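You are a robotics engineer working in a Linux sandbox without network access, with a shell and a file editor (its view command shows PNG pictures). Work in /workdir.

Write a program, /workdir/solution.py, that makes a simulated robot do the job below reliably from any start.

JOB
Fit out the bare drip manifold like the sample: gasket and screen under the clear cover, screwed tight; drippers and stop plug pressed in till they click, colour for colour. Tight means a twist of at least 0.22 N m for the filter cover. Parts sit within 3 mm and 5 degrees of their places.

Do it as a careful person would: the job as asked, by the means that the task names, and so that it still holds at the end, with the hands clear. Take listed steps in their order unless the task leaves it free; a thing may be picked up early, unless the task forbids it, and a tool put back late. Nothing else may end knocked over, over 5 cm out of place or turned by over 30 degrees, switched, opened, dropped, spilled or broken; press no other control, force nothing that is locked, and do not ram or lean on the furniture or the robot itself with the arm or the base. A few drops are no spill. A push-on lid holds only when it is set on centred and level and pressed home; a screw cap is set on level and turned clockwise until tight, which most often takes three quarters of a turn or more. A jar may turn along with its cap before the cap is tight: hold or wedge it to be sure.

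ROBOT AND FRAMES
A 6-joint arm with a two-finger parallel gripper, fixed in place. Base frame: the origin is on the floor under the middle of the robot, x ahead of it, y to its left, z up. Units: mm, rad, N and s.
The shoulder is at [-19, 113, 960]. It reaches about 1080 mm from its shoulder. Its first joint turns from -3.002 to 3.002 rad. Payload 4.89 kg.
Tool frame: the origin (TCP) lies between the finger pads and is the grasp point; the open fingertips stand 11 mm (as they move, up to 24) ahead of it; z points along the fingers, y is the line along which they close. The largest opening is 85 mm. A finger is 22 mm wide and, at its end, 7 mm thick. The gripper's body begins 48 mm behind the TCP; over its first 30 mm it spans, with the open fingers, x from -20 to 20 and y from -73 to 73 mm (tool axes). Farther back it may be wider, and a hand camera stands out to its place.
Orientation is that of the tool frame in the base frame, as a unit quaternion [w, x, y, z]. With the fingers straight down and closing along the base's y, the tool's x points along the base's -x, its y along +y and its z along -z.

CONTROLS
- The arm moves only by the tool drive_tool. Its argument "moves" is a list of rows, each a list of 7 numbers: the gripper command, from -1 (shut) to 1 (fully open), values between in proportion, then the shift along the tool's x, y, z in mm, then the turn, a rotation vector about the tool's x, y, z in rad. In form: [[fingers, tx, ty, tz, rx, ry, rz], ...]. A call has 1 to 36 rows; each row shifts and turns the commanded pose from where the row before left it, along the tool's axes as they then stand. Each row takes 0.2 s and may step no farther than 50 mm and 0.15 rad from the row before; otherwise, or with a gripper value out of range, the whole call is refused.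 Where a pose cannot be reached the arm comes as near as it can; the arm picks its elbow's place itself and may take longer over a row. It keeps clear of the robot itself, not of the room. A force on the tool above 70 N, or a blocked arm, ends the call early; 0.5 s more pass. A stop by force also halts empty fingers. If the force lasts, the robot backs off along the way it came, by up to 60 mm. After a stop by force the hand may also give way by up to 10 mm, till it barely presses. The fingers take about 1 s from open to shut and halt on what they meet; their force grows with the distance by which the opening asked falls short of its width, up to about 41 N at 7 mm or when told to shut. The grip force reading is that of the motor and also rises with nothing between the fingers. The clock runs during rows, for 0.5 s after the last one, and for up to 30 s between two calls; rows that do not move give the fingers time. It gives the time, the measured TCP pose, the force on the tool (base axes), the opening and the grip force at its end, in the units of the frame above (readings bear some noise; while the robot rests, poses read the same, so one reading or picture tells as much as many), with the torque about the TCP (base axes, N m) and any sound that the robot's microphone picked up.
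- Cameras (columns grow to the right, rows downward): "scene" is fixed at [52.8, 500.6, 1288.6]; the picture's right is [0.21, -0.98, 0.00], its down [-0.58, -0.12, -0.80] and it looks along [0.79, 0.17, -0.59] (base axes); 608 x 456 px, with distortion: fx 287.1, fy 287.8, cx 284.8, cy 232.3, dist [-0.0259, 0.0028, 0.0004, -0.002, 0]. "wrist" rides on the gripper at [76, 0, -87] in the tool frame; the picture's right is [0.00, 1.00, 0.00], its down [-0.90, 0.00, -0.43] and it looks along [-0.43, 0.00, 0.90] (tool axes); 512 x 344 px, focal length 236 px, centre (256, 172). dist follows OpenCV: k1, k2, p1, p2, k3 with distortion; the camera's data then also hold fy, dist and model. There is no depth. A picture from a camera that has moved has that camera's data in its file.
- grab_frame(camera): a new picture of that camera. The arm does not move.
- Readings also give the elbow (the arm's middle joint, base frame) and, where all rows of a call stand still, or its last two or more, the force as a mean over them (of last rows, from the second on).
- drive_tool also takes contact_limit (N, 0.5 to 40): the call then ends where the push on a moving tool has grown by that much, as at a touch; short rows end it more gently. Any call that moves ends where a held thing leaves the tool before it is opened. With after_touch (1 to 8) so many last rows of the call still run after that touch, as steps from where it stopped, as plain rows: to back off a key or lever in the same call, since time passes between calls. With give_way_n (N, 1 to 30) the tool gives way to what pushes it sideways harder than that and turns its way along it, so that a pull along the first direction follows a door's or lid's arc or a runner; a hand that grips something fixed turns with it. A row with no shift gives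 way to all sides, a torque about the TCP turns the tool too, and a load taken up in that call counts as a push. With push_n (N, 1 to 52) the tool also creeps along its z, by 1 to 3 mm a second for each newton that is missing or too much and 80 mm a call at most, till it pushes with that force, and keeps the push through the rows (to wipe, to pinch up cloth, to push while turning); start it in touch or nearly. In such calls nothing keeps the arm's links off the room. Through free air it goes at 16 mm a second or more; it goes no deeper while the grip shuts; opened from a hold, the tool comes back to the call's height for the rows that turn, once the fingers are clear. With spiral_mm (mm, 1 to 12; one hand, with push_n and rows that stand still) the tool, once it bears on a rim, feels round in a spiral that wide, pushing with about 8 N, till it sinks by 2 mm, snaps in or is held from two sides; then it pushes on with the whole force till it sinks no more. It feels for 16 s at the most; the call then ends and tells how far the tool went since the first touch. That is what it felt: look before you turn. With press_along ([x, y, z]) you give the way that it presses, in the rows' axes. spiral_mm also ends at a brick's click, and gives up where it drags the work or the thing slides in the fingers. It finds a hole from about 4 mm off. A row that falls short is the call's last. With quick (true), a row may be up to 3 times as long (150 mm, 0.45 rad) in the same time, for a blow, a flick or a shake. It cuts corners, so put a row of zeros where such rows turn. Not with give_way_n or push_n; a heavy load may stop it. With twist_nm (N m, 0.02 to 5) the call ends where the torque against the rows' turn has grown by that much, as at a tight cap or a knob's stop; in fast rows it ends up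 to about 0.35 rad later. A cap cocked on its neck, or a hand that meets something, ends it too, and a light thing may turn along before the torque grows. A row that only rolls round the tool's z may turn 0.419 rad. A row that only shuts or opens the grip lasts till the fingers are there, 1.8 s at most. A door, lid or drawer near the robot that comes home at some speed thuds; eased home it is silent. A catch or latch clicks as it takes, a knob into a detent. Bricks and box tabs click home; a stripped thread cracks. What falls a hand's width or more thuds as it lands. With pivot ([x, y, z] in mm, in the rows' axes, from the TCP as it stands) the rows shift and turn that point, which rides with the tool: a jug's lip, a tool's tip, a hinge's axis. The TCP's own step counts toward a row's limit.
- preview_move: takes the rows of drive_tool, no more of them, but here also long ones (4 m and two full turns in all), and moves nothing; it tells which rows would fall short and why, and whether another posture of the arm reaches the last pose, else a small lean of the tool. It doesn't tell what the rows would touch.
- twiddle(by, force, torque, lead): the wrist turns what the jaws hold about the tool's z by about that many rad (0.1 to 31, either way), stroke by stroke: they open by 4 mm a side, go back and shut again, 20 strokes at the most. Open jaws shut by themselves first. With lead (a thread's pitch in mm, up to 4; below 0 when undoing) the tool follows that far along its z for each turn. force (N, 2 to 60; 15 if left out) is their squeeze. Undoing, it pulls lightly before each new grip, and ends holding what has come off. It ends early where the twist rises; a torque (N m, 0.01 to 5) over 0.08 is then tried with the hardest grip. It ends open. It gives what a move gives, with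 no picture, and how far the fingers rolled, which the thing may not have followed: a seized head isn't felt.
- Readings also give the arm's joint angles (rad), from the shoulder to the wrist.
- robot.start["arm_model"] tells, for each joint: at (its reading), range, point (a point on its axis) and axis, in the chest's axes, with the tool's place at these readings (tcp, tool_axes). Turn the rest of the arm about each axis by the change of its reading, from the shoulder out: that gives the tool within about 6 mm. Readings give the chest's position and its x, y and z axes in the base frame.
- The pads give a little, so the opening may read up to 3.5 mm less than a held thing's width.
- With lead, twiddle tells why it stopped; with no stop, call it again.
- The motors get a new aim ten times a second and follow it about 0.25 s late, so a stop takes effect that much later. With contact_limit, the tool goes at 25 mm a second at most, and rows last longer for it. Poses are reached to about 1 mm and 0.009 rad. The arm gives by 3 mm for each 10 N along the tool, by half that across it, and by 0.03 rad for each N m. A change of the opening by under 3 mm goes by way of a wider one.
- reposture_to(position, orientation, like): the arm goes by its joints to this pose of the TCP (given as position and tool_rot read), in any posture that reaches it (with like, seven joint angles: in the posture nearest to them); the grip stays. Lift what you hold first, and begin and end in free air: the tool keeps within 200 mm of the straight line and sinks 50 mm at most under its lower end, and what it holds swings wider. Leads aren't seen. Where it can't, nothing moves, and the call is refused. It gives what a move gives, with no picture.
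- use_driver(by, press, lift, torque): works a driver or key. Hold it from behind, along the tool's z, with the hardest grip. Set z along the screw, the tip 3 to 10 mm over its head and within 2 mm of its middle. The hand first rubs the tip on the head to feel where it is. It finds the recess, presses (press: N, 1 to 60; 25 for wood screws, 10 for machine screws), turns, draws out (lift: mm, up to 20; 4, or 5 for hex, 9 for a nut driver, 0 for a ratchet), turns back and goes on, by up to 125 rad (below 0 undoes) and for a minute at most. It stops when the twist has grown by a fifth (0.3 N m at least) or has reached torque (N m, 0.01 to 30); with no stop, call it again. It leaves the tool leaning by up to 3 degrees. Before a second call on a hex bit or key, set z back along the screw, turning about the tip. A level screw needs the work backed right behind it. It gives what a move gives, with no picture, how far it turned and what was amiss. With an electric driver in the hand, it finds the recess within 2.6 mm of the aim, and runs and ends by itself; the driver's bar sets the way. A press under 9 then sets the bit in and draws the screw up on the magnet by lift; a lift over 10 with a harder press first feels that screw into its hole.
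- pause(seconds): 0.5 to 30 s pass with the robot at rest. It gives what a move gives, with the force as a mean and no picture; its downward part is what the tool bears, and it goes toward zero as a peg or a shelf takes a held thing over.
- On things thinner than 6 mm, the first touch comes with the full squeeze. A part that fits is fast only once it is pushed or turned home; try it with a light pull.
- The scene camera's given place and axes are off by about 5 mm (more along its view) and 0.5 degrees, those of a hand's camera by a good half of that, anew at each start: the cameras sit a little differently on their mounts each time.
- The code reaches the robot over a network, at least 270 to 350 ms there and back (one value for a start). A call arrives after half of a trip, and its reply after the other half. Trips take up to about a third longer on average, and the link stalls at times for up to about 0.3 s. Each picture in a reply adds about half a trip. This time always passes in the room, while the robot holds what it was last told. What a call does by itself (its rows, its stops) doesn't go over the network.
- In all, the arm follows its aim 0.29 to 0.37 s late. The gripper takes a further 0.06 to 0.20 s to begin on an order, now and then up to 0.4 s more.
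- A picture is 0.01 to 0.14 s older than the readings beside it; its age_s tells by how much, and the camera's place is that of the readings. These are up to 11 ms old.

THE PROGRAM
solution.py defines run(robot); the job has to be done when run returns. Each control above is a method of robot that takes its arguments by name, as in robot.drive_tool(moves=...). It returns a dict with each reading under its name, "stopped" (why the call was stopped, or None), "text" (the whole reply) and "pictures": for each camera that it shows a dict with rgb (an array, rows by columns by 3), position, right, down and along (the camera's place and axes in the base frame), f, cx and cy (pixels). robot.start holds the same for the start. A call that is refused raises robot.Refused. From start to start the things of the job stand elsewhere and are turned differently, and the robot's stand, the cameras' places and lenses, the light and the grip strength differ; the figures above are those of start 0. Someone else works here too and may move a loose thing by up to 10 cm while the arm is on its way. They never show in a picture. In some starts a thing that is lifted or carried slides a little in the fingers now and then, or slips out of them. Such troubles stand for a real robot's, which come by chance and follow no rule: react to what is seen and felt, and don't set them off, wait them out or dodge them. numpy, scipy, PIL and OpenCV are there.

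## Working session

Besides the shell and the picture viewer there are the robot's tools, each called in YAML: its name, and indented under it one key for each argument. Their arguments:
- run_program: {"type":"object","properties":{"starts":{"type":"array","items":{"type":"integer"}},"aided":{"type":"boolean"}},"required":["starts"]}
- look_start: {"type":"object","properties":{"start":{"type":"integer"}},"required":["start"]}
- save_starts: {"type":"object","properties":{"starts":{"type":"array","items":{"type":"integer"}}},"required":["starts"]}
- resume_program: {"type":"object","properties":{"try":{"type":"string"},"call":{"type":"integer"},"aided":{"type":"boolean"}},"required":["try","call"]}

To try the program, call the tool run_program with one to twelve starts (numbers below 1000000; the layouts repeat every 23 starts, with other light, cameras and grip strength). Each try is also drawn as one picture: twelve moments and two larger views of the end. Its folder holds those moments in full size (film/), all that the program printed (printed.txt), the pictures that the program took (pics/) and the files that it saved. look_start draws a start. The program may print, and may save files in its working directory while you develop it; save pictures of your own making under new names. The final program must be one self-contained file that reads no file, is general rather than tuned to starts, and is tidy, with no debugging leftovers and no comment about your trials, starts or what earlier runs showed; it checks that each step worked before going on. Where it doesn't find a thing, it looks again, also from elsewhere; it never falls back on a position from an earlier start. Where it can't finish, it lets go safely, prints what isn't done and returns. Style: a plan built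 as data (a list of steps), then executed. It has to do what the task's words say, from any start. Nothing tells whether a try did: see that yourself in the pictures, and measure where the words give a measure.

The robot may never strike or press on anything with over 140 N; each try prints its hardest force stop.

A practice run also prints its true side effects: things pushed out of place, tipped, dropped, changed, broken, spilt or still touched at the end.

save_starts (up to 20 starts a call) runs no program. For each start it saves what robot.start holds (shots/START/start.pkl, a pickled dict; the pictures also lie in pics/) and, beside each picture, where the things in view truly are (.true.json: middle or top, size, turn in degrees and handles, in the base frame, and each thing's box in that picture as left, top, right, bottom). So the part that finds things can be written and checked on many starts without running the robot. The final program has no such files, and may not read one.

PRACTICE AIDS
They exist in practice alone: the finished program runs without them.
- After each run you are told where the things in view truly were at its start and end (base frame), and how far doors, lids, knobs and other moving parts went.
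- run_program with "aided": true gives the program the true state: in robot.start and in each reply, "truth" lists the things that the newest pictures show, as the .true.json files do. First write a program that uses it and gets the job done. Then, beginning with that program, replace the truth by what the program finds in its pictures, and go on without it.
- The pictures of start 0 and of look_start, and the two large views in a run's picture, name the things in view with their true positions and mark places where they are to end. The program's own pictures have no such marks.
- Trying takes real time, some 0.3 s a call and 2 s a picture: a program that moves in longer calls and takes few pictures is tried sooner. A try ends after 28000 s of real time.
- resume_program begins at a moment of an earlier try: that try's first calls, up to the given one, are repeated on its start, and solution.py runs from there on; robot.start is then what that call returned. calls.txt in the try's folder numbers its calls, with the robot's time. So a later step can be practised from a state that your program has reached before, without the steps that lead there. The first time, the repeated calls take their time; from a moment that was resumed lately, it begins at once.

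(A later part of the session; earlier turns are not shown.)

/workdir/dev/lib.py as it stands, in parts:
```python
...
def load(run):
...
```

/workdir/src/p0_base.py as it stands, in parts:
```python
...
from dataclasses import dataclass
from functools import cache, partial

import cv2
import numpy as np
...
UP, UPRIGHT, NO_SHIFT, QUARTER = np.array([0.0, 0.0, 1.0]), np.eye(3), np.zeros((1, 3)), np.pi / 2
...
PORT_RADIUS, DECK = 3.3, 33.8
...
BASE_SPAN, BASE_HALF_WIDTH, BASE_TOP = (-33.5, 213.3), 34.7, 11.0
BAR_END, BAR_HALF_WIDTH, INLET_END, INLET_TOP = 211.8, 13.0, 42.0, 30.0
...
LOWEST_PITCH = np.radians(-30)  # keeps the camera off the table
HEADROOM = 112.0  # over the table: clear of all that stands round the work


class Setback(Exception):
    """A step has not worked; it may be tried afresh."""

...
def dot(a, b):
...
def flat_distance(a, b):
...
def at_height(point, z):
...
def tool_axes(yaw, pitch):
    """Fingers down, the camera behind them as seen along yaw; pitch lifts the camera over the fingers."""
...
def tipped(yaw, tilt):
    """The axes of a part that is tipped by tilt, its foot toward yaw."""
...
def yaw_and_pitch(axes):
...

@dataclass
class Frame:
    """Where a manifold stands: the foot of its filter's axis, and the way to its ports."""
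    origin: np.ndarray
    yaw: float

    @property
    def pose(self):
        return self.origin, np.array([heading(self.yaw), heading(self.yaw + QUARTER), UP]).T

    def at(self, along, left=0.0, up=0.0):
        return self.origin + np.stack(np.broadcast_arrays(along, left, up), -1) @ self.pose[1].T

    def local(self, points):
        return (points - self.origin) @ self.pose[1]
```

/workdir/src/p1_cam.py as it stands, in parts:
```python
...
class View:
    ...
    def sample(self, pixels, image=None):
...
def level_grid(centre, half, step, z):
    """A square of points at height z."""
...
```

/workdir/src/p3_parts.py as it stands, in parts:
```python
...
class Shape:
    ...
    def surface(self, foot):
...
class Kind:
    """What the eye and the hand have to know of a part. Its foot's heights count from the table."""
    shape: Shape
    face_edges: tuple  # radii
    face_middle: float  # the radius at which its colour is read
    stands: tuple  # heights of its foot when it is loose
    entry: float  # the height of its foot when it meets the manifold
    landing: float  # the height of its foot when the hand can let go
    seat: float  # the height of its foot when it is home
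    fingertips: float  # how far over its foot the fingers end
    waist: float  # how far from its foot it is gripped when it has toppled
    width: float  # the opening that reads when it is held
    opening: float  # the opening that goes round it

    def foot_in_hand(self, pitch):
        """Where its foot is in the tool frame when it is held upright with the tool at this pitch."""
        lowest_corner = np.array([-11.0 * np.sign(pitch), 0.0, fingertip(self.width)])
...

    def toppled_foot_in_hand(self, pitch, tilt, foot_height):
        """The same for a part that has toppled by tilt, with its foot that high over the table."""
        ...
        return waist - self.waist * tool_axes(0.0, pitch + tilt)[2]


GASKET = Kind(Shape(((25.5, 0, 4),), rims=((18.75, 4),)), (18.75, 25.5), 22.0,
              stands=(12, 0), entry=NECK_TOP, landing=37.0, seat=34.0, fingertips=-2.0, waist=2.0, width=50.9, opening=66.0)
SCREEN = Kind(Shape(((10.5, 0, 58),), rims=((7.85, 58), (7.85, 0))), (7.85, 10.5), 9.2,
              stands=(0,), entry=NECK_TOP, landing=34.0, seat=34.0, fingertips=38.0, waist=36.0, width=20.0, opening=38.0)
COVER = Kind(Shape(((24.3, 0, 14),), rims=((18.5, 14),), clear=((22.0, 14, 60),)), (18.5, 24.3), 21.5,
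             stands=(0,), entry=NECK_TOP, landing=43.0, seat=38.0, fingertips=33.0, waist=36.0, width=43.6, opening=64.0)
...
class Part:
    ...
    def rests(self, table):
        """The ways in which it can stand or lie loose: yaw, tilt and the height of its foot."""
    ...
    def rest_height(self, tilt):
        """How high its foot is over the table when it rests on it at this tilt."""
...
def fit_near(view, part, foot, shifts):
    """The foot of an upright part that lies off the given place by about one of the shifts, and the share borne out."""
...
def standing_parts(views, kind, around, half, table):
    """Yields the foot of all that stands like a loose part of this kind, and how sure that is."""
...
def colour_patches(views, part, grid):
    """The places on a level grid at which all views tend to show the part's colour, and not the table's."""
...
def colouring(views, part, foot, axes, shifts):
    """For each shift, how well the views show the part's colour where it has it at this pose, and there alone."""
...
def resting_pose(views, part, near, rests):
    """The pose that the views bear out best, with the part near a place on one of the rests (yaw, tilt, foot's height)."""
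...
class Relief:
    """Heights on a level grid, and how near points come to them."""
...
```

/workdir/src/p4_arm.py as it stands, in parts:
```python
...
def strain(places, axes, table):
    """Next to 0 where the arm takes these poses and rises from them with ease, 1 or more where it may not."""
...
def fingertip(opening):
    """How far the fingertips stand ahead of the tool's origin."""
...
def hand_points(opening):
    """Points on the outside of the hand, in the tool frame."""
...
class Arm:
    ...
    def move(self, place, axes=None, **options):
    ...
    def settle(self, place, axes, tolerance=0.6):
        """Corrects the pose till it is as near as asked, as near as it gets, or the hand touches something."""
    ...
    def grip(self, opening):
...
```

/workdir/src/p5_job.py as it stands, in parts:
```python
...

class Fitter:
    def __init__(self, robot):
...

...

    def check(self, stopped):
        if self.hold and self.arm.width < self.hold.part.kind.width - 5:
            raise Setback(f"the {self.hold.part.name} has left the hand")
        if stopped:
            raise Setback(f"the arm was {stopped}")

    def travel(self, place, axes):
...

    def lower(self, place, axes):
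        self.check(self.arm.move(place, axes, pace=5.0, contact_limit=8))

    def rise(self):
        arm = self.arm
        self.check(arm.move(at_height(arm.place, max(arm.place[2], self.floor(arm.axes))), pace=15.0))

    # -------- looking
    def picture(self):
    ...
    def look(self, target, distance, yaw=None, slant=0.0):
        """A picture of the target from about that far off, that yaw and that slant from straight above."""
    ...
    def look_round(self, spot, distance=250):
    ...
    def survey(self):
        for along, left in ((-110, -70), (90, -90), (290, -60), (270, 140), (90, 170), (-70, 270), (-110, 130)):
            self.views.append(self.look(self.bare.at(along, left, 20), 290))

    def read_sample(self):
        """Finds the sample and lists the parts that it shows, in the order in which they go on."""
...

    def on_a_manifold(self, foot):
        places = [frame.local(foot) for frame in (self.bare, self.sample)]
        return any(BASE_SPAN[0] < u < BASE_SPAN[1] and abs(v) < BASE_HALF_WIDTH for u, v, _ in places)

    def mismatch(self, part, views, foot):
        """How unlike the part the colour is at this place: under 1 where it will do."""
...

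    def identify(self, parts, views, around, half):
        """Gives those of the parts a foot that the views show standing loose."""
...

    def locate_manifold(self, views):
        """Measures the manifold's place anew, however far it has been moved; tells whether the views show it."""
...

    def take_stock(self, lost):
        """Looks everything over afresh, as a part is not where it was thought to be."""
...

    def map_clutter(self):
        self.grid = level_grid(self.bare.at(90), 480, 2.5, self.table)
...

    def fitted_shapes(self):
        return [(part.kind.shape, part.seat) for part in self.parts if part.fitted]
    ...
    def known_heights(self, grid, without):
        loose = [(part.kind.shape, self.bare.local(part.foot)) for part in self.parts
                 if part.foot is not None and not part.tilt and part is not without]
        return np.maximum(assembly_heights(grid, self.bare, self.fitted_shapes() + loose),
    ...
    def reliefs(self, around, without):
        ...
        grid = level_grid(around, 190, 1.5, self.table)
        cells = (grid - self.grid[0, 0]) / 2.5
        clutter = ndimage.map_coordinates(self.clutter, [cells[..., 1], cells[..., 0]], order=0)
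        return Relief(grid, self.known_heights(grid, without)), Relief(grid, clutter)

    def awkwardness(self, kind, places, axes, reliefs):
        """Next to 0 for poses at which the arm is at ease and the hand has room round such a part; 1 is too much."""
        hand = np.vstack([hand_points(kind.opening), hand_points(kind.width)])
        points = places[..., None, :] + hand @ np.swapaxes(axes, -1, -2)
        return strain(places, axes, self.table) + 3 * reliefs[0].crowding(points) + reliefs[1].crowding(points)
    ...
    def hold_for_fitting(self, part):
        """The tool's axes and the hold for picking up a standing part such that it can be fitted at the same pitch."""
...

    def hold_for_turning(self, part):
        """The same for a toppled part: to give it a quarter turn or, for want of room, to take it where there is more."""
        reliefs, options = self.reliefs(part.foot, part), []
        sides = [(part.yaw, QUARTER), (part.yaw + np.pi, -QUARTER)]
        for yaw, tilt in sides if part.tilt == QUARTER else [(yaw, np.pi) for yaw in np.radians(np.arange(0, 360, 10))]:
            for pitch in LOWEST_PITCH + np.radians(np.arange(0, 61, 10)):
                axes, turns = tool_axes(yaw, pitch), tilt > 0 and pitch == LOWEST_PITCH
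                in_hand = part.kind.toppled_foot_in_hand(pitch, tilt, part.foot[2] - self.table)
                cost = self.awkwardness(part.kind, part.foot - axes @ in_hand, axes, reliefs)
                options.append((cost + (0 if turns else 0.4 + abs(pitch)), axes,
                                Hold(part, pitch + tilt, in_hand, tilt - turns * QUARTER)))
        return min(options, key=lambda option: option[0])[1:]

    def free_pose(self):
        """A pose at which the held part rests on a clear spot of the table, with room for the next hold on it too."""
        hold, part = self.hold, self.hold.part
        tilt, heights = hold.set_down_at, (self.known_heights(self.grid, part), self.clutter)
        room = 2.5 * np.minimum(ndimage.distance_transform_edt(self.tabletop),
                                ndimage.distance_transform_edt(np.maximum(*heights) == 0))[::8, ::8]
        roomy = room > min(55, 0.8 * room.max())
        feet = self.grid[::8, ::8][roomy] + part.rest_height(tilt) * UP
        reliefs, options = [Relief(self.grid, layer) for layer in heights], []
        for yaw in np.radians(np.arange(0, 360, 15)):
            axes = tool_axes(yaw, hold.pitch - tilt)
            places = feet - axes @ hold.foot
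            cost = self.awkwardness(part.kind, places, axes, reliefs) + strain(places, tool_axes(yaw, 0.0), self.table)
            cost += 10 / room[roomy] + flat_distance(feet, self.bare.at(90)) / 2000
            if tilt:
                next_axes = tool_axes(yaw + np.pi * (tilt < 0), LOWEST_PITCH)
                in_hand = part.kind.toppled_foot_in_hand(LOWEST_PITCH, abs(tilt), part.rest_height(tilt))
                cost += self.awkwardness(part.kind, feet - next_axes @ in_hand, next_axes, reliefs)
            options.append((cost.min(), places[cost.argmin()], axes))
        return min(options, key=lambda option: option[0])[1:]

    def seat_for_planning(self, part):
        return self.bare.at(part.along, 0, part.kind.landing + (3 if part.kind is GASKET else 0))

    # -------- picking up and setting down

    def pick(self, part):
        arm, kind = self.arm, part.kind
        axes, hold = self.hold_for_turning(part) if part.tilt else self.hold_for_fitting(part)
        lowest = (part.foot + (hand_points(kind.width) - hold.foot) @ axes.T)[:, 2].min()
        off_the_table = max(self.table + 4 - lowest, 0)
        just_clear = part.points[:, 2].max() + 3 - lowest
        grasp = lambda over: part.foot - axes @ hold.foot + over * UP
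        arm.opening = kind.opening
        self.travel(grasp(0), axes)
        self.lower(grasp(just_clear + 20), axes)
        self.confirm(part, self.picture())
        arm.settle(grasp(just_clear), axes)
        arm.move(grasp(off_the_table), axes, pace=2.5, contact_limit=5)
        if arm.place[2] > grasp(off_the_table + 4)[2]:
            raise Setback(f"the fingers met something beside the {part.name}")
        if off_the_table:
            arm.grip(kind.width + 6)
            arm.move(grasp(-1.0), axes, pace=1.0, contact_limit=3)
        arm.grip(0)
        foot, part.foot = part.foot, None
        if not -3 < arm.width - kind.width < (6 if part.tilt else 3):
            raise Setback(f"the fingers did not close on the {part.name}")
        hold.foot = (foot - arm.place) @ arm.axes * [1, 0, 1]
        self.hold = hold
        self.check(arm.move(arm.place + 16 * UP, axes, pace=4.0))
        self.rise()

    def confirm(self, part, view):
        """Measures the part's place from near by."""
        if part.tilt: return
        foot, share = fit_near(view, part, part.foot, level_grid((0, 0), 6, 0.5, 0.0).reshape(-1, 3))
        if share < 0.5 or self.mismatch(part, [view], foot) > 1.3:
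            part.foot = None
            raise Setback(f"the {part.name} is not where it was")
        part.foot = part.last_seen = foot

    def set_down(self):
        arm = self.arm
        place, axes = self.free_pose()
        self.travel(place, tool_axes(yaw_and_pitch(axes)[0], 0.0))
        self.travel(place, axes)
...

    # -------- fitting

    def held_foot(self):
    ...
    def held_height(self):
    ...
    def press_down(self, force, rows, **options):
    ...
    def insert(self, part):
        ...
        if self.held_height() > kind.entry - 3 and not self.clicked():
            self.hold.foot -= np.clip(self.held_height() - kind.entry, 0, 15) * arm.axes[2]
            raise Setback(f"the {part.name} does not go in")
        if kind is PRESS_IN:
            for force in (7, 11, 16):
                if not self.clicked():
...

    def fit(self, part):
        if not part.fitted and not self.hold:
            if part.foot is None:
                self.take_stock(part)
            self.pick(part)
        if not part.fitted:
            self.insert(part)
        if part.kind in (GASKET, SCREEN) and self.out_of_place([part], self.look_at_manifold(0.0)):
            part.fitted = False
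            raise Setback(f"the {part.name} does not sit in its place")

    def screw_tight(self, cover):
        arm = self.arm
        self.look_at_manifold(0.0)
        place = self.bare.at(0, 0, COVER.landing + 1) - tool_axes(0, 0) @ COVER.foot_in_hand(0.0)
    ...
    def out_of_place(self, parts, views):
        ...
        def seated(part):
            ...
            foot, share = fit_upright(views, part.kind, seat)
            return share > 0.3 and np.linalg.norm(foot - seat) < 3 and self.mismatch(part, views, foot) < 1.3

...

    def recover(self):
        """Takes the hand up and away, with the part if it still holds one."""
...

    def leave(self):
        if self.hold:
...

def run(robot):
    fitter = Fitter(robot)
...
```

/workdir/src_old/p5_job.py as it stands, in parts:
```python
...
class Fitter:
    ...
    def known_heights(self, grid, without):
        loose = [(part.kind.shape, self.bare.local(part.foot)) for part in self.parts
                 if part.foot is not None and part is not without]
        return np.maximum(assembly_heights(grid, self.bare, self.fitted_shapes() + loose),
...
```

View /workdir/v/a.png

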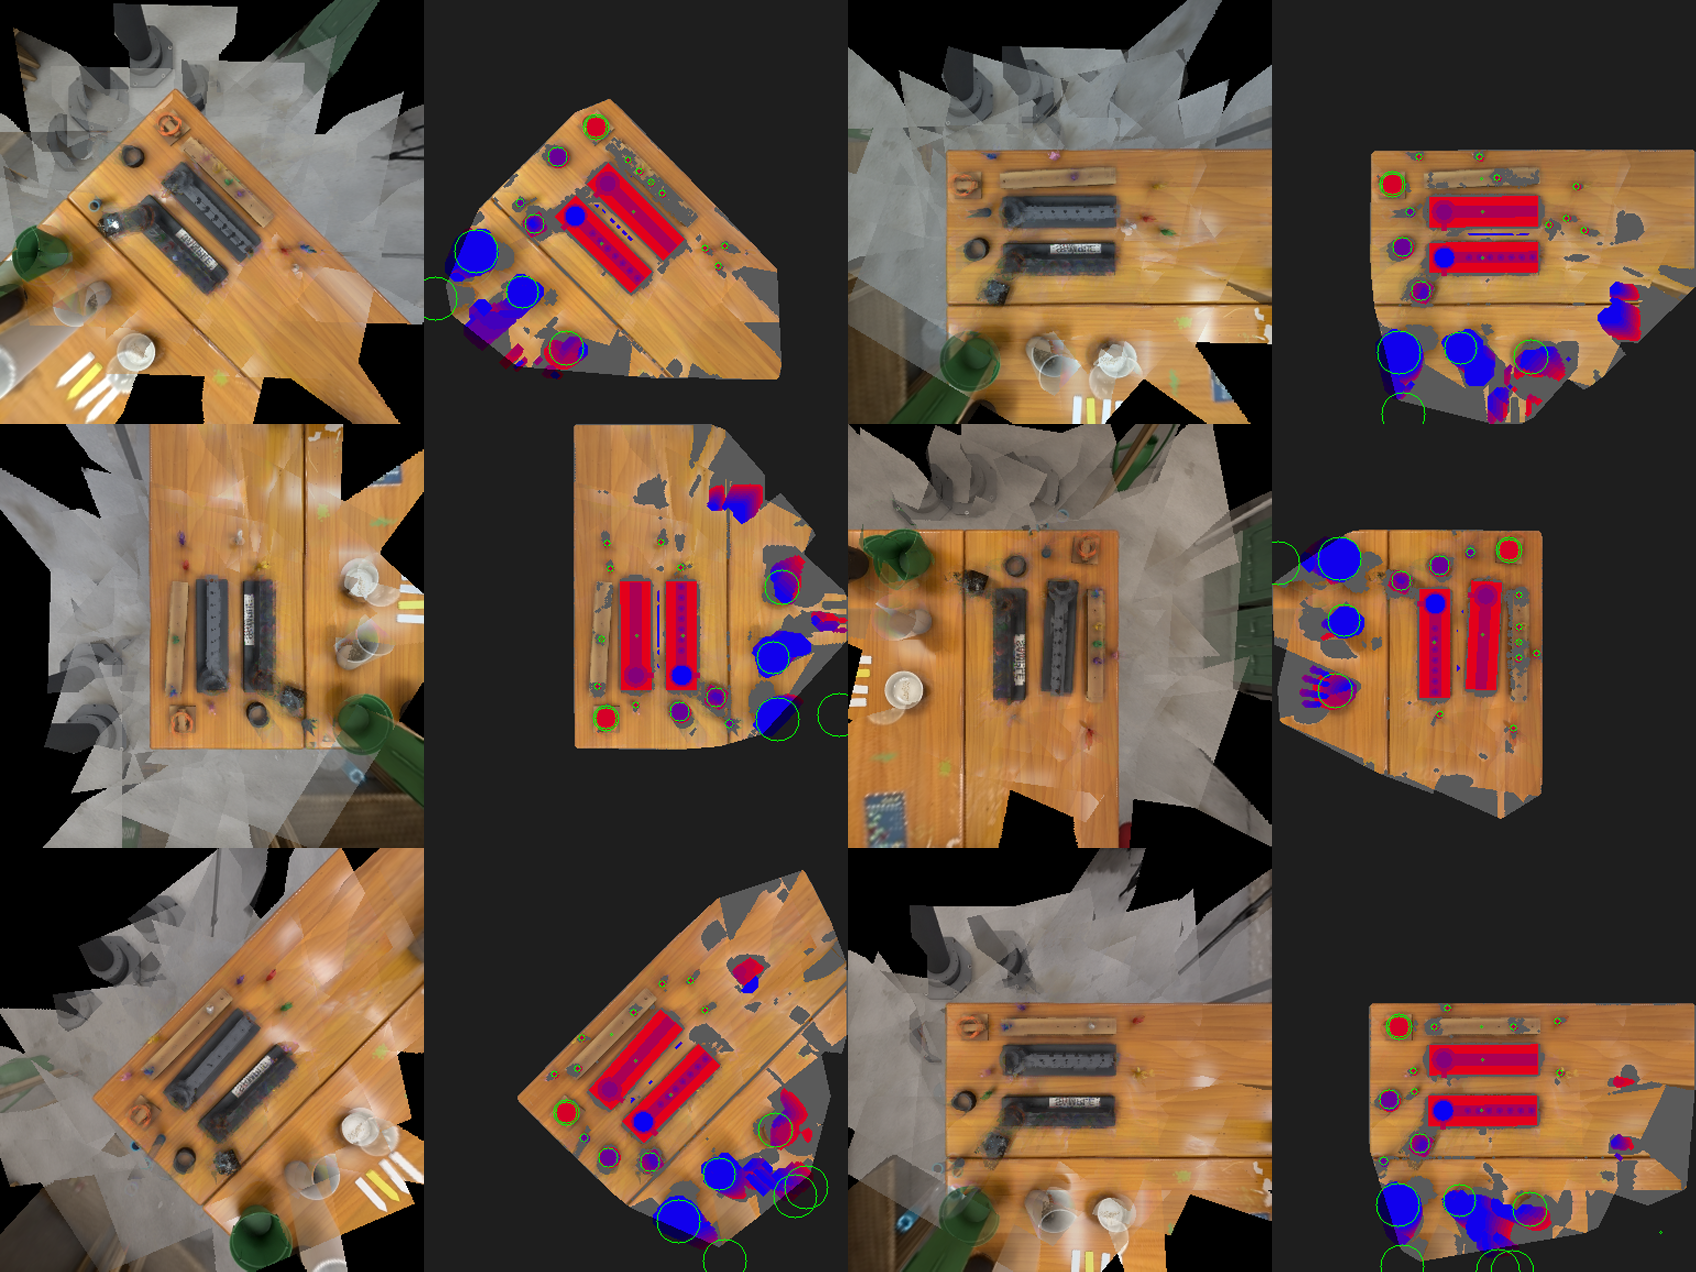

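```bash
cd /workdir && python dev/moves.py 022_start67 | cut -c1-420; cat dev/calls.py; cat runs/022_start67/trace.txt | grep -v "^    " | head -50
```

```text
022_start67
    pick #48 stop plug | z0 t0 w27 p-30 | z0 t0 w15 p-30 | z16 t0 w15 p-30 | z111 t0 w15 p-30
    set_down #58 
    pick #61 screen | z0 t0 w38 p-30 | z0 t1 w20 p-30 | z16 t1 w20 p-30 | z112 t1 w20 p-30
    set_down #70  | z114 t29 w20 p0 | z115 t90 w20 p60 | z22 t89 w20 p60 | z10 t89 w20 p60 | z3 t89 w20 p60! | z-4 t90 w38 p60
    pick #96 screen | z-4 t90 w38 p-30 | z-4 t90 w26 p-30 | z-4 t90 w19 p-30 | z12 t90 w19 p-30 | z107 t90 w19 p-30
    set_down #109  | z108 t60 w19 p0 | z110 t0 w19 p60 | z18 t0 w19 p60 | z8 t0 w19 p60 | z0 t0 w19 p60! | z0 t0 w38 p60
    pick #135 cover | z0 t0 w64 p-30 | z0 t0 w43 p-30 | z16 t0 w43 p-30 | z112 t0 w43 p-30
    set_down #144  | z108 t30 w43 p0 | z105 t90 w43 p60 | z11 t90 w43 p60 | z3 t90 w43 p60 | z-11 t90 w43 p60! | z-13 t92 w64 p60
    pick #171 cover | z-13 t92 w64 p-30 | z-13 t92 w42 p-30 | z3 t93 w42 p-30 | z99 t93 w42 p-30 | z98 t93 w42 p-30
    set_down #183  | z100 t66 w42 p0 | z107 t6 w42 p60 | z15 t6 w42 p60 | z6 t6 w42 p60 | z-1 t6 w42 p60! | z0 t0 w64 p60
    pick #209 dripper of port 6 | z4 t0 w28 p-30 | z4 t0 w15 p-30 | z19 t1 w15 p-30 | z113 t1 w15 p-30
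    set_down #218  | z111 t30 w15 p0 | z116 t90 w15 p60 | z20 t90 w15 p60 | z10 t90 w15 p61 | z4 t90 w15 p61! | z-3 t91 w28 p60
    pick #244 dripper of port 6 | z-3 t91 w28 p-30 | z-3 t91 w21 p-30 | z-3 t92 w16 p-30 | z13 t92 w16 p-30 | z109 t92 w16 p-30
    set_down #257  | z111 t62 w16 p0 | z122 t2 w16 p60 | z30 t2 w16 p60 | z20 t2 w16 p60 | z3 t5 w15 p60 | z0 t0 w28 p60
    pick #283 dripper of port 5 | z0 t0 w28 p-30 | z0 t0 w15 p-30 | z17 t1 w15 p-30 | z112 t1 w15 p-30
    set_down #292  | z109 t30 w15 p0 | z115 t90 w15 p60 | z18 t90 w15 p60 | z8 t90 w15 p60 | z4 t90 w15 p60! | z-4 t91 w28 p60
    pick #318 dripper of port 5 | z-4 t91 w28 p-30 | z-4 t91 w21 p-30 | z-4 t91 w15 p-30 | z12 t91 w15 p-30
    pick #331 dripper of port 2 | z0 t0 w27 p-30 | z0 t0 w15 p-30 | z17 t1 w15 p-30 | z112 t0 w15 p-30
    set_down #341  | z109 t30 w15 p0 | z114 t89 w15 p60 | z-4 t91 w11 p60 | z-4 t91 w0 p60! | z-3 t91 w27 p60
    pick #367 dripper of port 2 | z-3 t91 w27 p-30 | z-3 t91 w20 p-30 | z-3 t91 w21 p-30 | z-3 t91 w15 p-30 | z12 t91 w15 p-30 | z108 t91 w15 p-30
    set_down #380 
import sys,pickle,numpy as np
exec(open('/workdir/src/p0_base.py').read())
np.set_printoptions(suppress=True,precision=1,linewidth=200)
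L=[e for e in pickle.load(open('/workdir/runs/%s/log.pkl'%sys.argv[1],'rb')) if e[0]=='call']
for rng in sys.argv[2:]:
  a,b=map(int,rng.split('-')); print()
  for n in range(a,b+1):
    e=L[n-1]; r=e[3]
    if 'position' not in r: continue
    A=Rotation.from_quat(np.roll(r['tool_rot'],-1)).as_matrix(); P=np.array(r['position']); tip=P+20*A[:,2]
    T=[t for t in r.get('truth') or [] if t['name'].split()[-1] in('plug','dripper','screen','cover','gasket')]
    t=min(T,key=lambda t:np.linalg.norm(np.array(t['centre'])-tip)) if T else None
    print(n,'t%.0f'%r['t'],e[1][:5],len(e[2].get('moves',[])),P,np.degrees(yaw_and_pitch(A)).round(),'F',r['force'],'w',r['gripper_width'],r['grip_force'],t and (t['name'][-6:],str((np.array(t['centre'])-P)@A),t['tilt']),r.get('heard',''),(r['stopped'] or '')[:40])
done: find the bare manifold
done: calibrate the hand's camera on it
done: look over the table
done: read the sample
done: find the parts
done: map what stands in the way
setback: trial: the stop plug has left the hand
done: trial stop plug
  laid screen [601.46 669.05 750.53] 134.73692749690167
  set screen [621.53 668.42 740.03] [-45.04   0.  ]
done: trial screen
  laid cover [101.28 708.43 764.33] 330.04940538688794
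  set cover [101.52 709.49 740.03] [150.2   0. ]
done: trial cover
  laid dripper of port 6 [ 82.   788.74 747.73] 344.8511503024241
  set dripper of port 6 [ 81.85 788.59 740.03] [165.02   0.  ]
done: trial dripper of port 6
  laid dripper of port 5 [482.25 628.25 747.73] 149.7659077634945
setback: trial: the dripper of port 5 has left the hand
done: trial dripper of port 5
  laid dripper of port 2 [481.41 628.84 747.73] 149.81667427130847
setback: trial: the dripper of port 2 has left the hand
done: trial dripper of port 2
the manifold is fitted out
t 881.1 pics 79 cpu 93
```

```bash
cd /workdir && python dev/calls.py 022_start67 55-60 326-331 339-346 377-383 | cut -c1-200; python - <<'EOF'
import pickle
L=[e for e in pickle.load(open('/workdir/runs/022_start67/log.pkl','rb')) if e[0]=='call']
for n in (59,330,344,381): print(n,L[n-1][3]['text'][:420].replace('\n',' | '))
EOF
```

```text
55 t116 drive 6 [442.6 719.5 777.8] [179. -30.] F [0.3, 0.5, 0.2] w 27.4 0.1 ('p plug', '[ 2.9  0.6 28.1]', 0)  
56 t118 drive 1 [442.7 719.5 778.1] [179. -30.] F [-0.4, -0.1, 0.3] w 15.6 23.5 ('p plug', '[ 2.9 -0.4 28.5]', 0)  
57 t120 drive 5 [442.6 719.6 794.5] [179. -30.] F [0.5, -0.6, -0.1] w 15.6 23.1 ('p plug', '[ 3.2 -0.3 28.8]', 0)  
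58 t122 drive 7 [443.  719.5 889.3] [179. -30.] F [-0.6, 0.2, 0.4] w 15.6 22.4 ('p plug', '[ 3.6 -0.4 28.3]', 0)  
59 t134 drive 29 [566.  673.6 891.1] [ 32. -10.] F [-0.2, 0.7, 0.4] w 0.0 19.1 ('p plug', '[  0.4  46.8 141.5]', 180) thud stopped in row 21: the held thing left t
60 t136 drive 1 [565.9 673.6 891.4] [ 32. -10.] F [0.1, 0.7, -0.4] w 11.8 0.1 ('p plug', '[  0.2  46.4 142. ]', 180)  

326 t763 drive 4 [507.  614.  767.1] [150. -30.] F [-0.5, 0.7, 0.5] w 21.1 0.0 ('ripper', '[ 6.8 -1.7 18.1]', 91)  
327 t764 drive 1 [507.  613.9 767.2] [150. -30.] F [0.3, -0.4, 0.8] w 15.7 23.4 ('ripper', '[ 7.   0.6 18.2]', 91)  
328 t766 drive 5 [507.  614.9 783. ] [150. -30.] F [-0.2, 0.2, -0.7] w 15.7 22.8 ('ripper', '[ 6.8  0.5 18. ]', 91)  
329 t768 drive 7 [506.9 614.6 875. ] [150. -30.] F [0.0, -0.4, -0.4] w 0.0 16.2 ('ripper', '[ -8.4 -59.2 139.5]', 0)  stopped in row 7: the held thing left th
330 t770 drive 1 [507.  614.6 875.5] [150. -30.] F [-0.3, -0.6, -0.3] w 12.4 0.0 ('ripper', '[ -8.2 -58.9 140.1]', 0)  
331 t771 drive 1 [507.2 614.6 878.6] [150. -30.] F [0.5, -0.1, 0.9] w 12.4 0.1 ('ripper', '[ -6.8 -58.8 142.9]', 0)  

339 t788 drive 1 [465.1 697.8 778.4] [ 48. -30.] F [-0.3, 1.0, 0.3] w 15.5 22.7 ('ripper', '[ 2.7 -0.3 22. ]', 0)  
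340 t790 drive 5 [465.1 698.1 794.7] [ 48. -30.] F [-0.1, 1.1, -0.1] w 15.5 22.8 ('ripper', '[ 2.6 -0.4 21.2]', 1)  
341 t792 drive 7 [465.1 698.3 890.3] [ 48. -30.] F [0.0, 0.2, 0.0] w 15.5 22.7 ('ripper', '[ 3.1 -0.5 21.7]', 0)  
342 t798 drive 11 [515.5 609.2 891.5] [-30.   0.] F [1.5, 0.5, 0.1] w 15.5 23.3 ('ripper', '[ 3.   0.3 21.5]', 30)  
343 t801 drive 8 [515.3 609.3 873.6] [-30.  60.] F [-0.3, 0.0, 1.4] w 15.5 23.1 ('ripper', '[ 2.6 -0.3 21.5]', 89)  
344 t806 drive 20 [514.3 609.5 778.3] [-30.  60.] F [-0.1, 0.6, 0.1] w 11.6 1.0 ('ripper', '[-17.6  -0.5  30.2]', 91)  
345 t807 drive 3 [514.4 609.5 778.3] [-30.  60.] F [-0.1, 0.1, -1.2] w 0.1 18.6 ('ripper', '[-17.8  -1.4  29.9]', 91)  stopped in row 2: the held thing left th
346 t809 drive 33 [514.6 609.6 776.4] [-30.  60.] F [0.2, -0.8, 0.4] w 0.1 18.6 ('ripper', '[-16.1  -1.5  29. ]', 91)  stopped in row 5: the force on the tool 

377 t868 drive 5 [506.6 615.3 782.4] [150. -30.] F [-0.5, 0.3, 0.6] w 15.5 23.0 ('ripper', '[ 3.1  0.1 20.6]', 91)  
378 t870 drive 7 [507.3 614.5 878. ] [150. -30.] F [-0.8, -0.2, -0.5] w 15.5 22.9 ('ripper', '[ 3.2  0.1 20.1]', 91)  
379 t871 drive 1 [507.5 614.6 878. ] [150. -30.] F [0.0, 0.5, -0.6] w 15.5 23.1 ('ripper', '[ 3.1  0.3 20.1]', 91)  
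381 t878 drive 23 [502.3 618.2 882.4] [ 71. -17.] F [-0.6, 0.6, 1.3] w 0.0 16.6 ('ripper', '[ 55.3 -12.2 123.6]', 91) thud stopped in row 12: the held thing left t
382 t879 drive 1 [502.7 617.8 882.2] [ 71. -17.] F [0.1, -0.5, 0.3] w 12.1 0.1 ('ripper', '[ 55.  -11.7 123.5]', 91)  
383 t880 drive 1 [502.7 617.8 882.2] [ 71. -17.] F [0.2, 0.4, 0.7] w 12.1 0.0 ('ripper', '[ 55.  -11.7 123.5]', 91)  
59 t: 134.1 | position: [566.0, 673.6, 891.1] | tool_rot: [0.086, -0.275, 0.957, 0.027] | force: [-0.2, 0.7, 0.4] | moment: [0.01, 0.0, 0.03] | gripper_width: 0.0 | grip_force: 19.1 | joint angles: [0.777, 0.855, 0.0, 1.044, 2.075, 1.604, 0.215] | elbow: [284.7, 231.3, 1239.7] | joints allow a turn about the tool's z of: [2.793, -3.142] | chest position: [-0.0, 0.2, 959.9] | chest axes: [[1.0, 0.0, -0.0001], [0.0, 1.0, 0.0], [0.0001, 0.0, 1.
330 t: 770.0 | position: [507.0, 614.6, 875.5] | tool_rot: [-0.066, 0.932, -0.253, -0.25] | force: [-0.3, -0.6, -0.3] | mean force: [0.0, 0.29, 0.11] | moment: [0.0, -0.02, -0.02] | gripper_width: 12.4 | grip_force: 0.0 | joint angles: [0.614, 0.813, 0.0, 1.133, 1.709, 1.1, -2.054] | elbow: [306.9, 181.5, 1252.0] | joints allow a turn about the tool's z of: [5.061, -0.873] | chest position: [-0.1, 0.1, 959.9] | chest axes: [[1.0, 0.0, 0.0], [0.
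344 t: 805.8 | position: [514.3, 609.5, 778.3] | tool_rot: [-0.484, 0.224, 0.836, 0.133] | force: [-0.1, 0.6, 0.1] | moment: [0.03, -0.01, 0.0] | gripper_width: 11.6 | grip_force: 1.0 | joint angles: [0.504, 1.105, 0.0, 0.958, 1.335, 0.73, 0.689] | elbow: [391.7, 189.6, 1150.5] | joints allow a turn about the tool's z of: [2.269, -3.665] | chest position: [-0.1, 0.1, 959.9] | chest axes: [[1.0, 0.0, 0.0], [0.0, 1.0, 0.0], [0.0, 0.0, 1.0]]
381 t: 877.6 | position: [502.3, 618.2, 882.4] | tool_rot: [0.115, -0.576, 0.805, 0.088] | force: [-0.6, 0.6, 1.3] | moment: [-0.03, -0.02, -0.02] | gripper_width: 0.0 | grip_force: 16.6 | joint angles: [0.724, 0.641, 0.0, 1.497, 2.388, 1.421, -0.499] | elbow: [245.7, 176.6, 1300.2] | joints allow a turn about the tool's z of: [3.491, -2.443] | chest position: [-0.3, 0.2, 959.9] | chest axes: [[1.0, 0.0002, 0.0001], [-0.0002, 1.0, 0.0], [-0.0
```

```bash
cd /workdir && python - <<'EOF'
import pickle,numpy as np
for run in ('022_start67','021_start70'):
    L=[e for e in pickle.load(open('/workdir/runs/%s/log.pkl'%run,'rb')) if e[0]=='call']
    k=0
    for n,e in enumerate(L):
        r=e[3]
        if r.get('stopped') and 'contact_limit' in e[2] and k<8:
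            k+=1; print(n+1,e[2]['contact_limit'],r['force'],r['moment'],r['stopped'][:90])
    M=np.array([e[3]['moment'] for e in L if 'moment' in e[3] and not e[3]['stopped'] and e[3]['gripper_width']>80]); print(M.mean(0),M.std(0))
    print([k for k in L[-1][3].keys()])
EOF
cat dev/mktop.py
```

```text
75 2 [0.6, 0.7, -0.4] [-0.03, 0.02, 0.01] stopped in row 12: the force on the tool changed by as much as was asked; the commanded po
114 2 [0.4, -0.4, 0.8] [0.01, -0.02, 0.05] stopped in row 13: the force on the tool changed by as much as was asked; the commanded po
150 2 [-0.5, -0.5, 0.6] [0.05, -0.02, 0.03] stopped in row 19: the force on the tool changed by as much as was asked; the commanded po
188 2 [-0.4, -0.4, -0.4] [0.0, 0.01, -0.01] stopped in row 11: the force on the tool changed by as much as was asked; the commanded po
223 2 [0.9, 0.5, 0.6] [0.01, -0.02, -0.02] stopped in row 9: the force on the tool changed by as much as was asked; the commanded pos
297 2 [-0.2, 1.0, 0.8] [0.0, -0.02, 0.04] stopped in row 8: the force on the tool changed by as much as was asked; the commanded pos
345 6 [-0.1, 0.1, -1.2] [0.05, -0.02, 0.02] stopped in row 2: the held thing left the tool; the commanded pose is now the measured one
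346 2 [0.2, -0.8, 0.4] [0.01, 0.0, 0.02] stopped in row 5: the force on the tool changed by as much as was asked; the commanded pos
[-0.001875 -0.008125  0.      ] [0.01739926 0.02377466 0.0185405 ]
['stopped', 'text', 't', 'position', 'tool_rot', 'force', 'mean force', 'moment', 'gripper_width', 'grip_force', 'joint angles', 'elbow', "joints allow a turn about the tool's z of", 'chest position', 'chest axes', 'truth', 'pictures']
140 4 [0.7, -1.0, 0.0] [0.03, 0.01, 0.05] stopped in row 7: the force on the tool changed by as much as was asked; the commanded pos
190 4 [-0.9, -0.3, -0.2] [0.0, 0.06, -0.03] stopped in row 11: the force on the tool changed by as much as was asked; the commanded po
216 4 [-2.8, -1.5, -1.9] [0.01, 0.1, -0.02] stopped in row 9: the force on the tool changed by as much as was asked; the commanded pos
239 4 [1.3, 0.2, 0.4] [0.02, 0.01, 0.0] stopped in row 10: the force on the tool changed by as much as was asked; the commanded po
286 4 [1.4, 4.4, -2.1] [0.05, 0.0, -0.02] stopped in row 10: the force on the tool changed by as much as was asked; the commanded po
310 4 [-0.6, 0.9, -1.7] [-0.07, -0.04, 0.0] stopped in row 10: the force on the tool changed by as much as was asked; the commanded po
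334 4 [1.9, -1.4, -0.4] [0.0, -0.04, -0.02] stopped in row 10: the force on the tool changed by as much as was asked; the commanded po
[ 0.00111111 -0.00166667 -0.00833333] [0.02131481 0.02374634 0.01818119]
['stopped', 'text', 't', 'position', 'tool_rot', 'force', 'mean force', 'moment', 'gripper_width', 'grip_force', 'joint angles', 'elbow', "joints allow a turn about the tool's z of", 'chest position', 'chest axes', 'truth', 'pictures']
exec(open('/workdir/dev/lib.py').read())
S=[]; NM={'screen':'filter screen','cover':'filter cover','stop plug':'stop plug'}
for run in ('022_start63','022_start67','022_start73'):
    f=restore(run); L=f.log; pics=None; w=85
    for e in L:
        if e[0]=='enter' and e[1]=='pick': name=e[2][0]; pics=None
        if e[0]=='leave' and e[1]=='set_down' and e[2]['hold'] is None: pics=[]
        if e[0]=='call':
            w=e[3].get('gripper_width',w)
            if 'position' in e[3] and pics is None: P=np.array(e[3]['position'])
            if e[1]=='grab_frame' and pics is not None:
                pics.append((e[3]['pictures']['wrist'],w))
                if len(pics)==2: t=min([t for t in e[3]['truth'] if t['name']==NM.get(name,'dripper')],key=lambda t:flat_distance(t['centre'],P))
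                if len(pics)==6: S.append((run,name,pics[:3],pics[3:],t)); pics=None
for run,calls in (('021_start66',(320,329,332)),('021_start66',(405,414,417)),('021_start68',(294,298,301))):
    f=restore(run); L=[e for e in f.log if e[0]=='call']; pics=[(L[n-1][3]['pictures']['wrist'],28) for n in calls]
    S.append((run,'stop plug',pics,pics,[t for t in L[calls[0]-1][3]['truth'] if t['name']=='stop plug'][0]))
pickle.dump(S,open('/workdir/dev/top.pkl','wb')); print(len(S))
```

```bash
cd /workdir && python - <<'EOF'
import re
def sub(path, old, new):
    s=open(path).read(); assert s.count(old)==1,(path,s.count(old),old[:60]); open(path,'w').write(s.replace(old,new))
def between(path, a, b, new):
    s=open(path).read(); i=s.index(a); j=s.index(b,i); open(path,'w').write(s[:i]+new+s[j:])
J='src/p5_job.py'; P='src/p3_parts.py'; A='src/p4_arm.py'; F='src/p2_fit.py'

between(J,'@dataclass\nclass Hold','class Fitter','''@dataclass
class Hold:
    """A part in the hand: the tool's pitch at which it is upright, and its foot in the tool frame."""
    part: Part
    pitch: float
    foot: np.ndarray
    set_down_at: float = None  # the tilt at which it goes back on the table; None if it is to be fitted
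    by_its_ends: bool = False
    misses: int = 0

    width = property(lambda self: self.part.whole.height if self.by_its_ends else self.part.kind.width)
    opening = property(lambda self: self.width + self.part.kind.opening - self.part.kind.width)

    def points(self):
        return self.foot + self.part.whole.surface(np.zeros(3)) @ tool_axes(0.0, self.pitch)


''')
sub(J,'''    def check(self, stopped):
        if self.hold and self.arm.width < self.hold.part.kind.width - 5:
            raise Setback(f"the {self.hold.part.name} has left the hand")
''','''    def check(self, stopped):
        if self.hold and self.arm.width < self.hold.part.kind.width - 5:
            part = self.hold.part
            part.last_seen, self.hold = self.held_foot(), None
            raise Setback(f"the {part.name} has left the hand")
''')
sub(J,'''    def lower(self, place, axes):
        self.check(self.arm.move(place, axes, pace=5.0, contact_limit=8))
''','''    def lower(self, place, axes):
        stopped = self.arm.move(place, axes, pace=5.0, contact_limit=8)
        self.check(None)
        if stopped:
            self.map_obstacle()
            raise Setback("the hand has come down on something")
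''')
sub(J,'''    def read_sample(self):''','''    def look_beside_manifold(self):
        for left in (110, -110):
            self.views += self.look_round(self.bare.at(110, left, DECK))

    def read_sample(self):''')
between(J,'    def identify(self','    def locate_manifold','''    def identify_parts(self):
        """Gives a foot to the parts that the views show standing loose."""
        for kind in {part.kind for part in self.parts}:
            found = list(standing_parts(self.views, kind, self.bare.at(90), 420, self.table))
            for part in (part for part in self.parts if part.kind is kind):
                options = [(self.mismatch(part, self.views, foot), sureness, foot) for foot, sureness in found
                           if self.vacant(foot, part)]
                options = [option for option in options if option[0] < 1]
                if options:
                    part.foot = part.last_seen = min(options, key=lambda option: 0.5 * option[0] - option[1])[2]

    def sightings(self, part, spot, half, distance):
        """Looks round a spot; gives the poses in which the part may stand or lie there, the likeliest first."""
        views = self.look_round(at_height(spot, self.table + 10), distance)
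        hints = [foot for foot, _ in standing_parts(views, part.kind, spot, half, self.table)
                 if self.mismatch(part, views, foot) < 1]
        hints += colour_patches(views, part, level_grid(spot, half, 2.0, self.table))
        hints = [hint for hint in hints if self.vacant(hint, part) and self.mapped(self.tabletop, hint[None])[0]]

        def has_its_colour(seen):
            pose = seen.foot, tipped(seen.yaw, seen.tilt), NO_SHIFT
            rival = max(colouring(views, other, *pose)[0] for other in self.parts if other.whole is part.whole)
            return colouring(views, part, *pose)[0] > max(0.8 * rival, 0.2)

        found = [resting_pose(views, part, hint, part.rests(self.table)) for hint in hints[:12]]
        return sorted((seen for seen in found if seen.score > 0.55 and has_its_colour(seen)), key=lambda seen: -seen.score)

    def search(self, part):
        """Finds a loose part afresh, upright or toppled, beginning where it was last seen."""
        spots, tried = [self.bare.at(along, left) for along, left in SWEEP], []
        for spot in spots if part.last_seen is None else [part.last_seen, *spots]:
            for lead in self.sightings(part, spot, 220, 290)[:4]:
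                if all(flat_distance(lead.foot, old) > 15 for old in tried):
                    tried.append(lead.foot)
                    for seen in self.sightings(part, lead.foot, 30 + part.whole.height, 200)[:1]:
                        if seen.score > part.kind.sure_score:
                            part.foot = part.last_seen = seen.foot
                            part.yaw, part.tilt = seen.yaw, seen.tilt
                            self.clutter[flat_distance(self.grid, part.points.mean(0)) < part.whole.height / 2 + 10] = 0
                            return
        raise Setback(f"the {part.name} is nowhere to be seen")

    def find_the_rest(self):
        for part in self.parts:
            if part.foot is None:
                self.search(part)

''')
sub(J,'''    def on_a_manifold(self, foot):
        places = [frame.local(foot) for frame in (self.bare, self.sample)]
        return any(BASE_SPAN[0] < u < BASE_SPAN[1] and abs(v) < BASE_HALF_WIDTH for u, v, _ in places)
''','''    def vacant(self, place, part):
        """Whether this part may be loose at the place: it is off the manifolds, and no twin of the part stands there."""
        twins = [other for other in self.parts if other.foot is not None and np.linalg.norm(other.shade - part.shade) < 0.3]
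        return not (any(BASE_SPAN[0] < u < BASE_SPAN[1] and abs(v) < BASE_HALF_WIDTH
                        for u, v, _ in (self.bare.local(place), self.sample.local(place)))
                    or any(flat_distance(place, twin.foot) < 12 for twin in twins))
''')
between(J,'    def take_stock(self','    def map_clutter','')
sub(J,'''    def fitted_shapes(self):''','''    def mapped(self, layer, places):
        cells = (places - self.grid[0, 0]) / 2.5
        return ndimage.map_coordinates(layer, [cells[..., 1], cells[..., 0]], order=0)

    def map_obstacle(self):
        """Enters in the map what the hand has come down on; the torque of a light push tells where it touches."""
        arm = self.arm
        self.press_down(6, 4)
        if arm.force[2] > 3:
            touch = arm.place + 1000 * np.cross(arm.force, arm.state["moment"]) / dot(arm.force, arm.force)
            points = arm.place + hand_points(arm.width) @ arm.axes.T
            point = points[np.argmin(flat_distance(points, touch) + 0.3 * points[:, 2])]
            self.clutter = np.maximum(self.clutter, (point[2] - self.table + 3) * (flat_distance(self.grid, point) < 7))

    def fitted_shapes(self):''')
sub(J,"if part.foot is not None and not part.tilt and part is not without]","if part.foot is not None and part is not without]")
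sub(J,'''        cells = (grid - self.grid[0, 0]) / 2.5
        clutter = ndimage.map_coordinates(self.clutter, [cells[..., 1], cells[..., 0]], order=0)
        return Relief(grid, self.known_heights(grid, without)), Relief(grid, clutter)

    def awkwardness(self, kind, places, axes, reliefs):
        """Next to 0 for poses at which the arm is at ease and the hand has room round such a part; 1 is too much."""
        hand = np.vstack([hand_points(kind.opening), hand_points(kind.width)])
''','''        return Relief(grid, self.known_heights(grid, without)), Relief(grid, self.mapped(self.clutter, grid))

    def awkwardness(self, grip, places, axes, reliefs):
        """Next to 0 for poses at which the arm is at ease and the hand has room, open and shut; 1 is too much."""
        hand = np.vstack([hand_points(grip.opening), hand_points(grip.width)])
''')
between(J,'    def hold_for_turning(self','    def seat_for_planning','''    def hold_for_turning(self, part):
        """The same for a toppled part: to give it a quarter turn or, for want of room, to take it where there is more."""
        lies, height, options = part.tilt == QUARTER, part.foot[2] - self.table, []
        sides = [(part.yaw, QUARTER), (part.yaw + np.pi, -QUARTER)]
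        for yaw, tilt in sides if lies else [(yaw, np.pi) for yaw in np.radians(np.arange(0, 360, 10))]:
            for pitch in LOWEST_PITCH + np.radians(np.arange(0, 61, 10)):
                turns = tilt > 0 and pitch == LOWEST_PITCH
                hold = Hold(part, pitch + tilt, part.kind.toppled_foot_in_hand(pitch, tilt, height), tilt - turns * QUARTER)
                options.append((0 if turns else 0.4 + abs(pitch), tool_axes(yaw, pitch), hold))
        for side, aside in product((-1, 1), (-5, 5)) if lies else ():
            foot = np.array([aside, -side * part.whole.height / 2, fingertip(part.whole.height) + 1.5 - height])
            options.append((0.7, tool_axes(part.yaw + side * QUARTER, 0.0), Hold(part, QUARTER, foot, QUARTER, True)))
        reliefs = self.reliefs(part.foot, part)
        costs = [cost + self.awkwardness(hold, part.foot - axes @ hold.foot, axes, reliefs) for cost, axes, hold in options]
        return options[np.argmin(costs)][1:]

    def free_pose(self):
        """A pose at which the held part rests on a clear spot of the table, with room for the next hold on it too."""
        hold, part = self.hold, self.hold.part
        tilt, heights = hold.set_down_at, (self.known_heights(self.grid, part), self.clutter)
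        room = 2.5 * np.minimum(ndimage.distance_transform_edt(self.tabletop),
                                ndimage.distance_transform_edt(np.maximum(*heights) == 0))[::8, ::8]
        roomy = room > min(55, 0.8 * room.max())
        feet = self.grid[::8, ::8][roomy] + part.rest_height(tilt) * UP
        beyond_the_ports = (self.bare.at(BAR_END + 110) + self.sample.at(BAR_END + 110)) / 2
        reliefs, options = [Relief(self.grid, layer) for layer in heights], []
        for yaw in np.radians(np.arange(0, 360, 15)):
            axes = tool_axes(yaw, hold.pitch - tilt)
            places = feet - axes @ hold.foot
            cost = self.awkwardness(hold, places, axes, reliefs) + strain(places, tool_axes(yaw, 0.0), self.table)
            cost += 10 / room[roomy] + (flat_distance(feet, beyond_the_ports) / 200) ** 2
            if tilt:
                next_axes = tool_axes(yaw + np.pi * (tilt < 0), LOWEST_PITCH)
                in_hand = part.kind.toppled_foot_in_hand(LOWEST_PITCH, abs(tilt), part.rest_height(tilt))
                cost += self.awkwardness(part.kind, feet - next_axes @ in_hand, next_axes, reliefs)
            options.append((cost.min(), places[cost.argmin()], axes))
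        return min(options, key=lambda option: option[0])[1:]

''')
between(J,'    def pick(self, part):','    # -------- fitting','''    def pick(self, part):
        arm = self.arm
        axes, hold = self.hold_for_turning(part) if part.tilt else self.hold_for_fitting(part)
        lowest = (part.foot + (hand_points(hold.width) - hold.foot) @ axes.T)[:, 2].min()
        off_the_table = max(self.table + 4 - lowest, 0)
        just_clear = part.points[:, 2].max() + 3 - lowest
        grasp = lambda over: foot - axes @ hold.foot + over * UP
        foot, part.foot = part.foot, None
        arm.opening = hold.opening
        self.travel(grasp(0), axes)
        self.lower(grasp(just_clear + 20), axes)
        if not part.tilt:
            foot = part.last_seen = self.confirmed(part, foot)
        arm.settle(grasp(just_clear), axes)
        arm.move(grasp(off_the_table), axes, pace=2.5, contact_limit=5)
        if arm.place[2] > grasp(off_the_table + 4)[2]:
            self.map_obstacle()
            raise Setback(f"the fingers met something beside the {part.name}")
        if off_the_table:
            arm.grip(hold.width + 6)
            arm.move(grasp(-1.0), axes, pace=1.0, contact_limit=3)
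        arm.grip(0)
        if not -3.5 < arm.width - hold.width < (6 if part.tilt else 3):
            raise Setback(f"the fingers did not close on the {part.name}")
        hold.foot = (foot - arm.place) @ arm.axes * [1, 0, 1]
        self.hold, part.tilt = hold, 0.0
        self.check(arm.move(arm.place + 16 * UP, axes, pace=4.0))
        self.rise()

    def confirmed(self, part, foot):
        """The foot of a standing part as measured from near by."""
        view = self.picture()
        foot, share = fit_near(view, part, foot, level_grid((0, 0), 6, 0.5, 0.0).reshape(-1, 3))
        if share < 0.5 or self.mismatch(part, [view], foot) > 1.3:
            raise Setback(f"the {part.name} is not where it was")
        return foot

    def set_down(self):
        arm = self.arm
        place, axes = self.free_pose()
        self.travel(place, tool_axes(yaw_and_pitch(axes)[0], 0.0))
        self.travel(place, axes)
        self.lower(place + 20 * UP, axes)
        arm.move(place - 12 * UP, axes, pace=1.0, contact_limit=3)
        self.check(None)
        self.press_down(2, 5)
        self.let_go()

    def let_go(self):
        hold = self.hold
        hold.part.last_seen = self.held_foot()
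        self.arm.grip(hold.opening)
        self.hold = None
        self.check(self.arm.move(self.arm.place + 20 * UP, pace=5.0))
        self.rise()

''')
sub(J,'''            self.hold.foot -= np.clip(self.held_height() - kind.entry, 0, 15) * arm.axes[2]
''','''            self.hold.foot -= np.clip(self.held_height() - kind.entry, 0, 15) * arm.axes[2]
            self.hold.misses += 1
            self.hold.set_down_at = 0.0 if self.hold.misses > 1 else None
''')
between(J,'    def fit(self, part):','        if part.kind in (GASKET, SCREEN) and','''    def fit(self, part):
        """Brings a part to its place; a toppled one is first stood up, by a quarter turn at a time."""
        for _ in range(6):
            if not part.fitted and not self.hold:
                if part.foot is None:
                    self.search(part)
                self.pick(part)
            if self.hold and self.hold.set_down_at is not None:
                self.set_down()
            elif self.hold:
                self.insert(part)
        if not part.fitted:
            raise Setback(f"the {part.name} does not stay upright")
''')
sub(J,"np.linalg.norm(foot - seat) < 3 and","np.linalg.norm(foot - seat) < 3.5 and")
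between(J,'    def recover(self):','    def leave(self):','''    def draw_back(self):
        """Takes the hand up and away, with the part if it still holds one."""
        if not self.hold and self.arm.opening < 1:
            self.arm.grip(self.arm.width + 12)
        self.rise()

''')
between(J,'@dataclass\nclass Step','def run(robot)','''@dataclass
class Step:
    title: str
    action: object
    arguments: tuple = ()
    attempts: int = 3
    remedy: object = None  # what is done before a further attempt


SURVEY = [
    Step("find the bare manifold", Fitter.find_manifold, attempts=2),
    Step("calibrate the hand's camera on it", Fitter.calibrate_camera, remedy=Fitter.find_manifold),
    Step("look over the table", Fitter.survey),
    Step("read the sample", Fitter.read_sample, remedy=Fitter.look_beside_manifold),
    Step("pick out the loose parts", Fitter.identify_parts),
    Step("map what stands in the way", Fitter.map_clutter),
    Step("search for the parts that did not show", Fitter.find_the_rest, attempts=2),
]


def assembly(parts):
    plan = []
    for part in parts:
        plan.append(Step(f"fit the {part.name}", Fitter.fit, (part,), attempts=10, remedy=Fitter.look_at_manifold))
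        if part.kind is COVER:
            plan.append(Step("screw the cover tight", Fitter.screw_tight, (part,)))
    return plan + [Step("inspect the ports", Fitter.inspect)]


def succeeds(title, action, *arguments):
    try:
        action(*arguments)
    except (Setback, ValueError, LookupError, cv2.error) as setback:
        print(f"setback: {title}: {setback}")
        return False
    return True


def execute(fitter, plan):
    """Works through the plan; gives the steps that are not done."""
    for index, step in enumerate(plan):
        for attempt in range(step.attempts):
            if attempt and step.remedy:
                succeeds(step.title, step.remedy, fitter)
            if succeeds(step.title, step.action, fitter, *step.arguments):
                print(f"done: {step.title}")
                break
            succeeds("draw back", fitter.draw_back)
        else:
            return plan[index:]
    return []


''')
sub('src/p0_base.py',"from functools import cache, partial\n","from functools import cache, partial\nfrom itertools import product\n")
sub('src/p0_base.py',"HEADROOM = 112.0  # over the table: clear of all that stands round the work\n","""HEADROOM = 112.0  # over the table: clear of all that stands round the work

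# Where the camera looks for loose parts: along the bare manifold and to its left.
SWEEP = ((-110, -70), (90, -90), (290, -60), (270, 140), (90, 170), (-70, 270), (-110, 130))
""")
sub(J,"        for along, left in ((-110, -70), (90, -90), (290, -60), (270, 140), (90, 170), (-70, 270), (-110, 130)):\n            self.views.append(self.look(self.bare.at(along, left, 20), 290))\n",
"        self.views += [self.look(self.bare.at(along, left, 20), 290) for along, left in SWEEP]\n")
sub(P,"    opening: float  # the opening that goes round it\n","    opening: float  # the opening that goes round it\n    sure_score: float = 0.7  # a sighting that scores more is taken for true\n")
EOF
grep -n "self.bare = find_bare" -B3 -A4 src/p5_job.py
```

```text
91-                if flat_distance(bar, SHOULDER) < 1000 and sum(flat_distance(bar, old) < 60 for old in tried) < 2:
92-                    tried.append(bar)
93-                    view = self.look(bar, 290, bearing(bar) + 0.8 * (-1) ** len(tried))
94:                    self.bare = find_bare_manifold(view, bar, self.table)
95-                    if self.bare:
96-                        return
97-        raise Setback("the bare manifold is nowhere to be seen")
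98-
```

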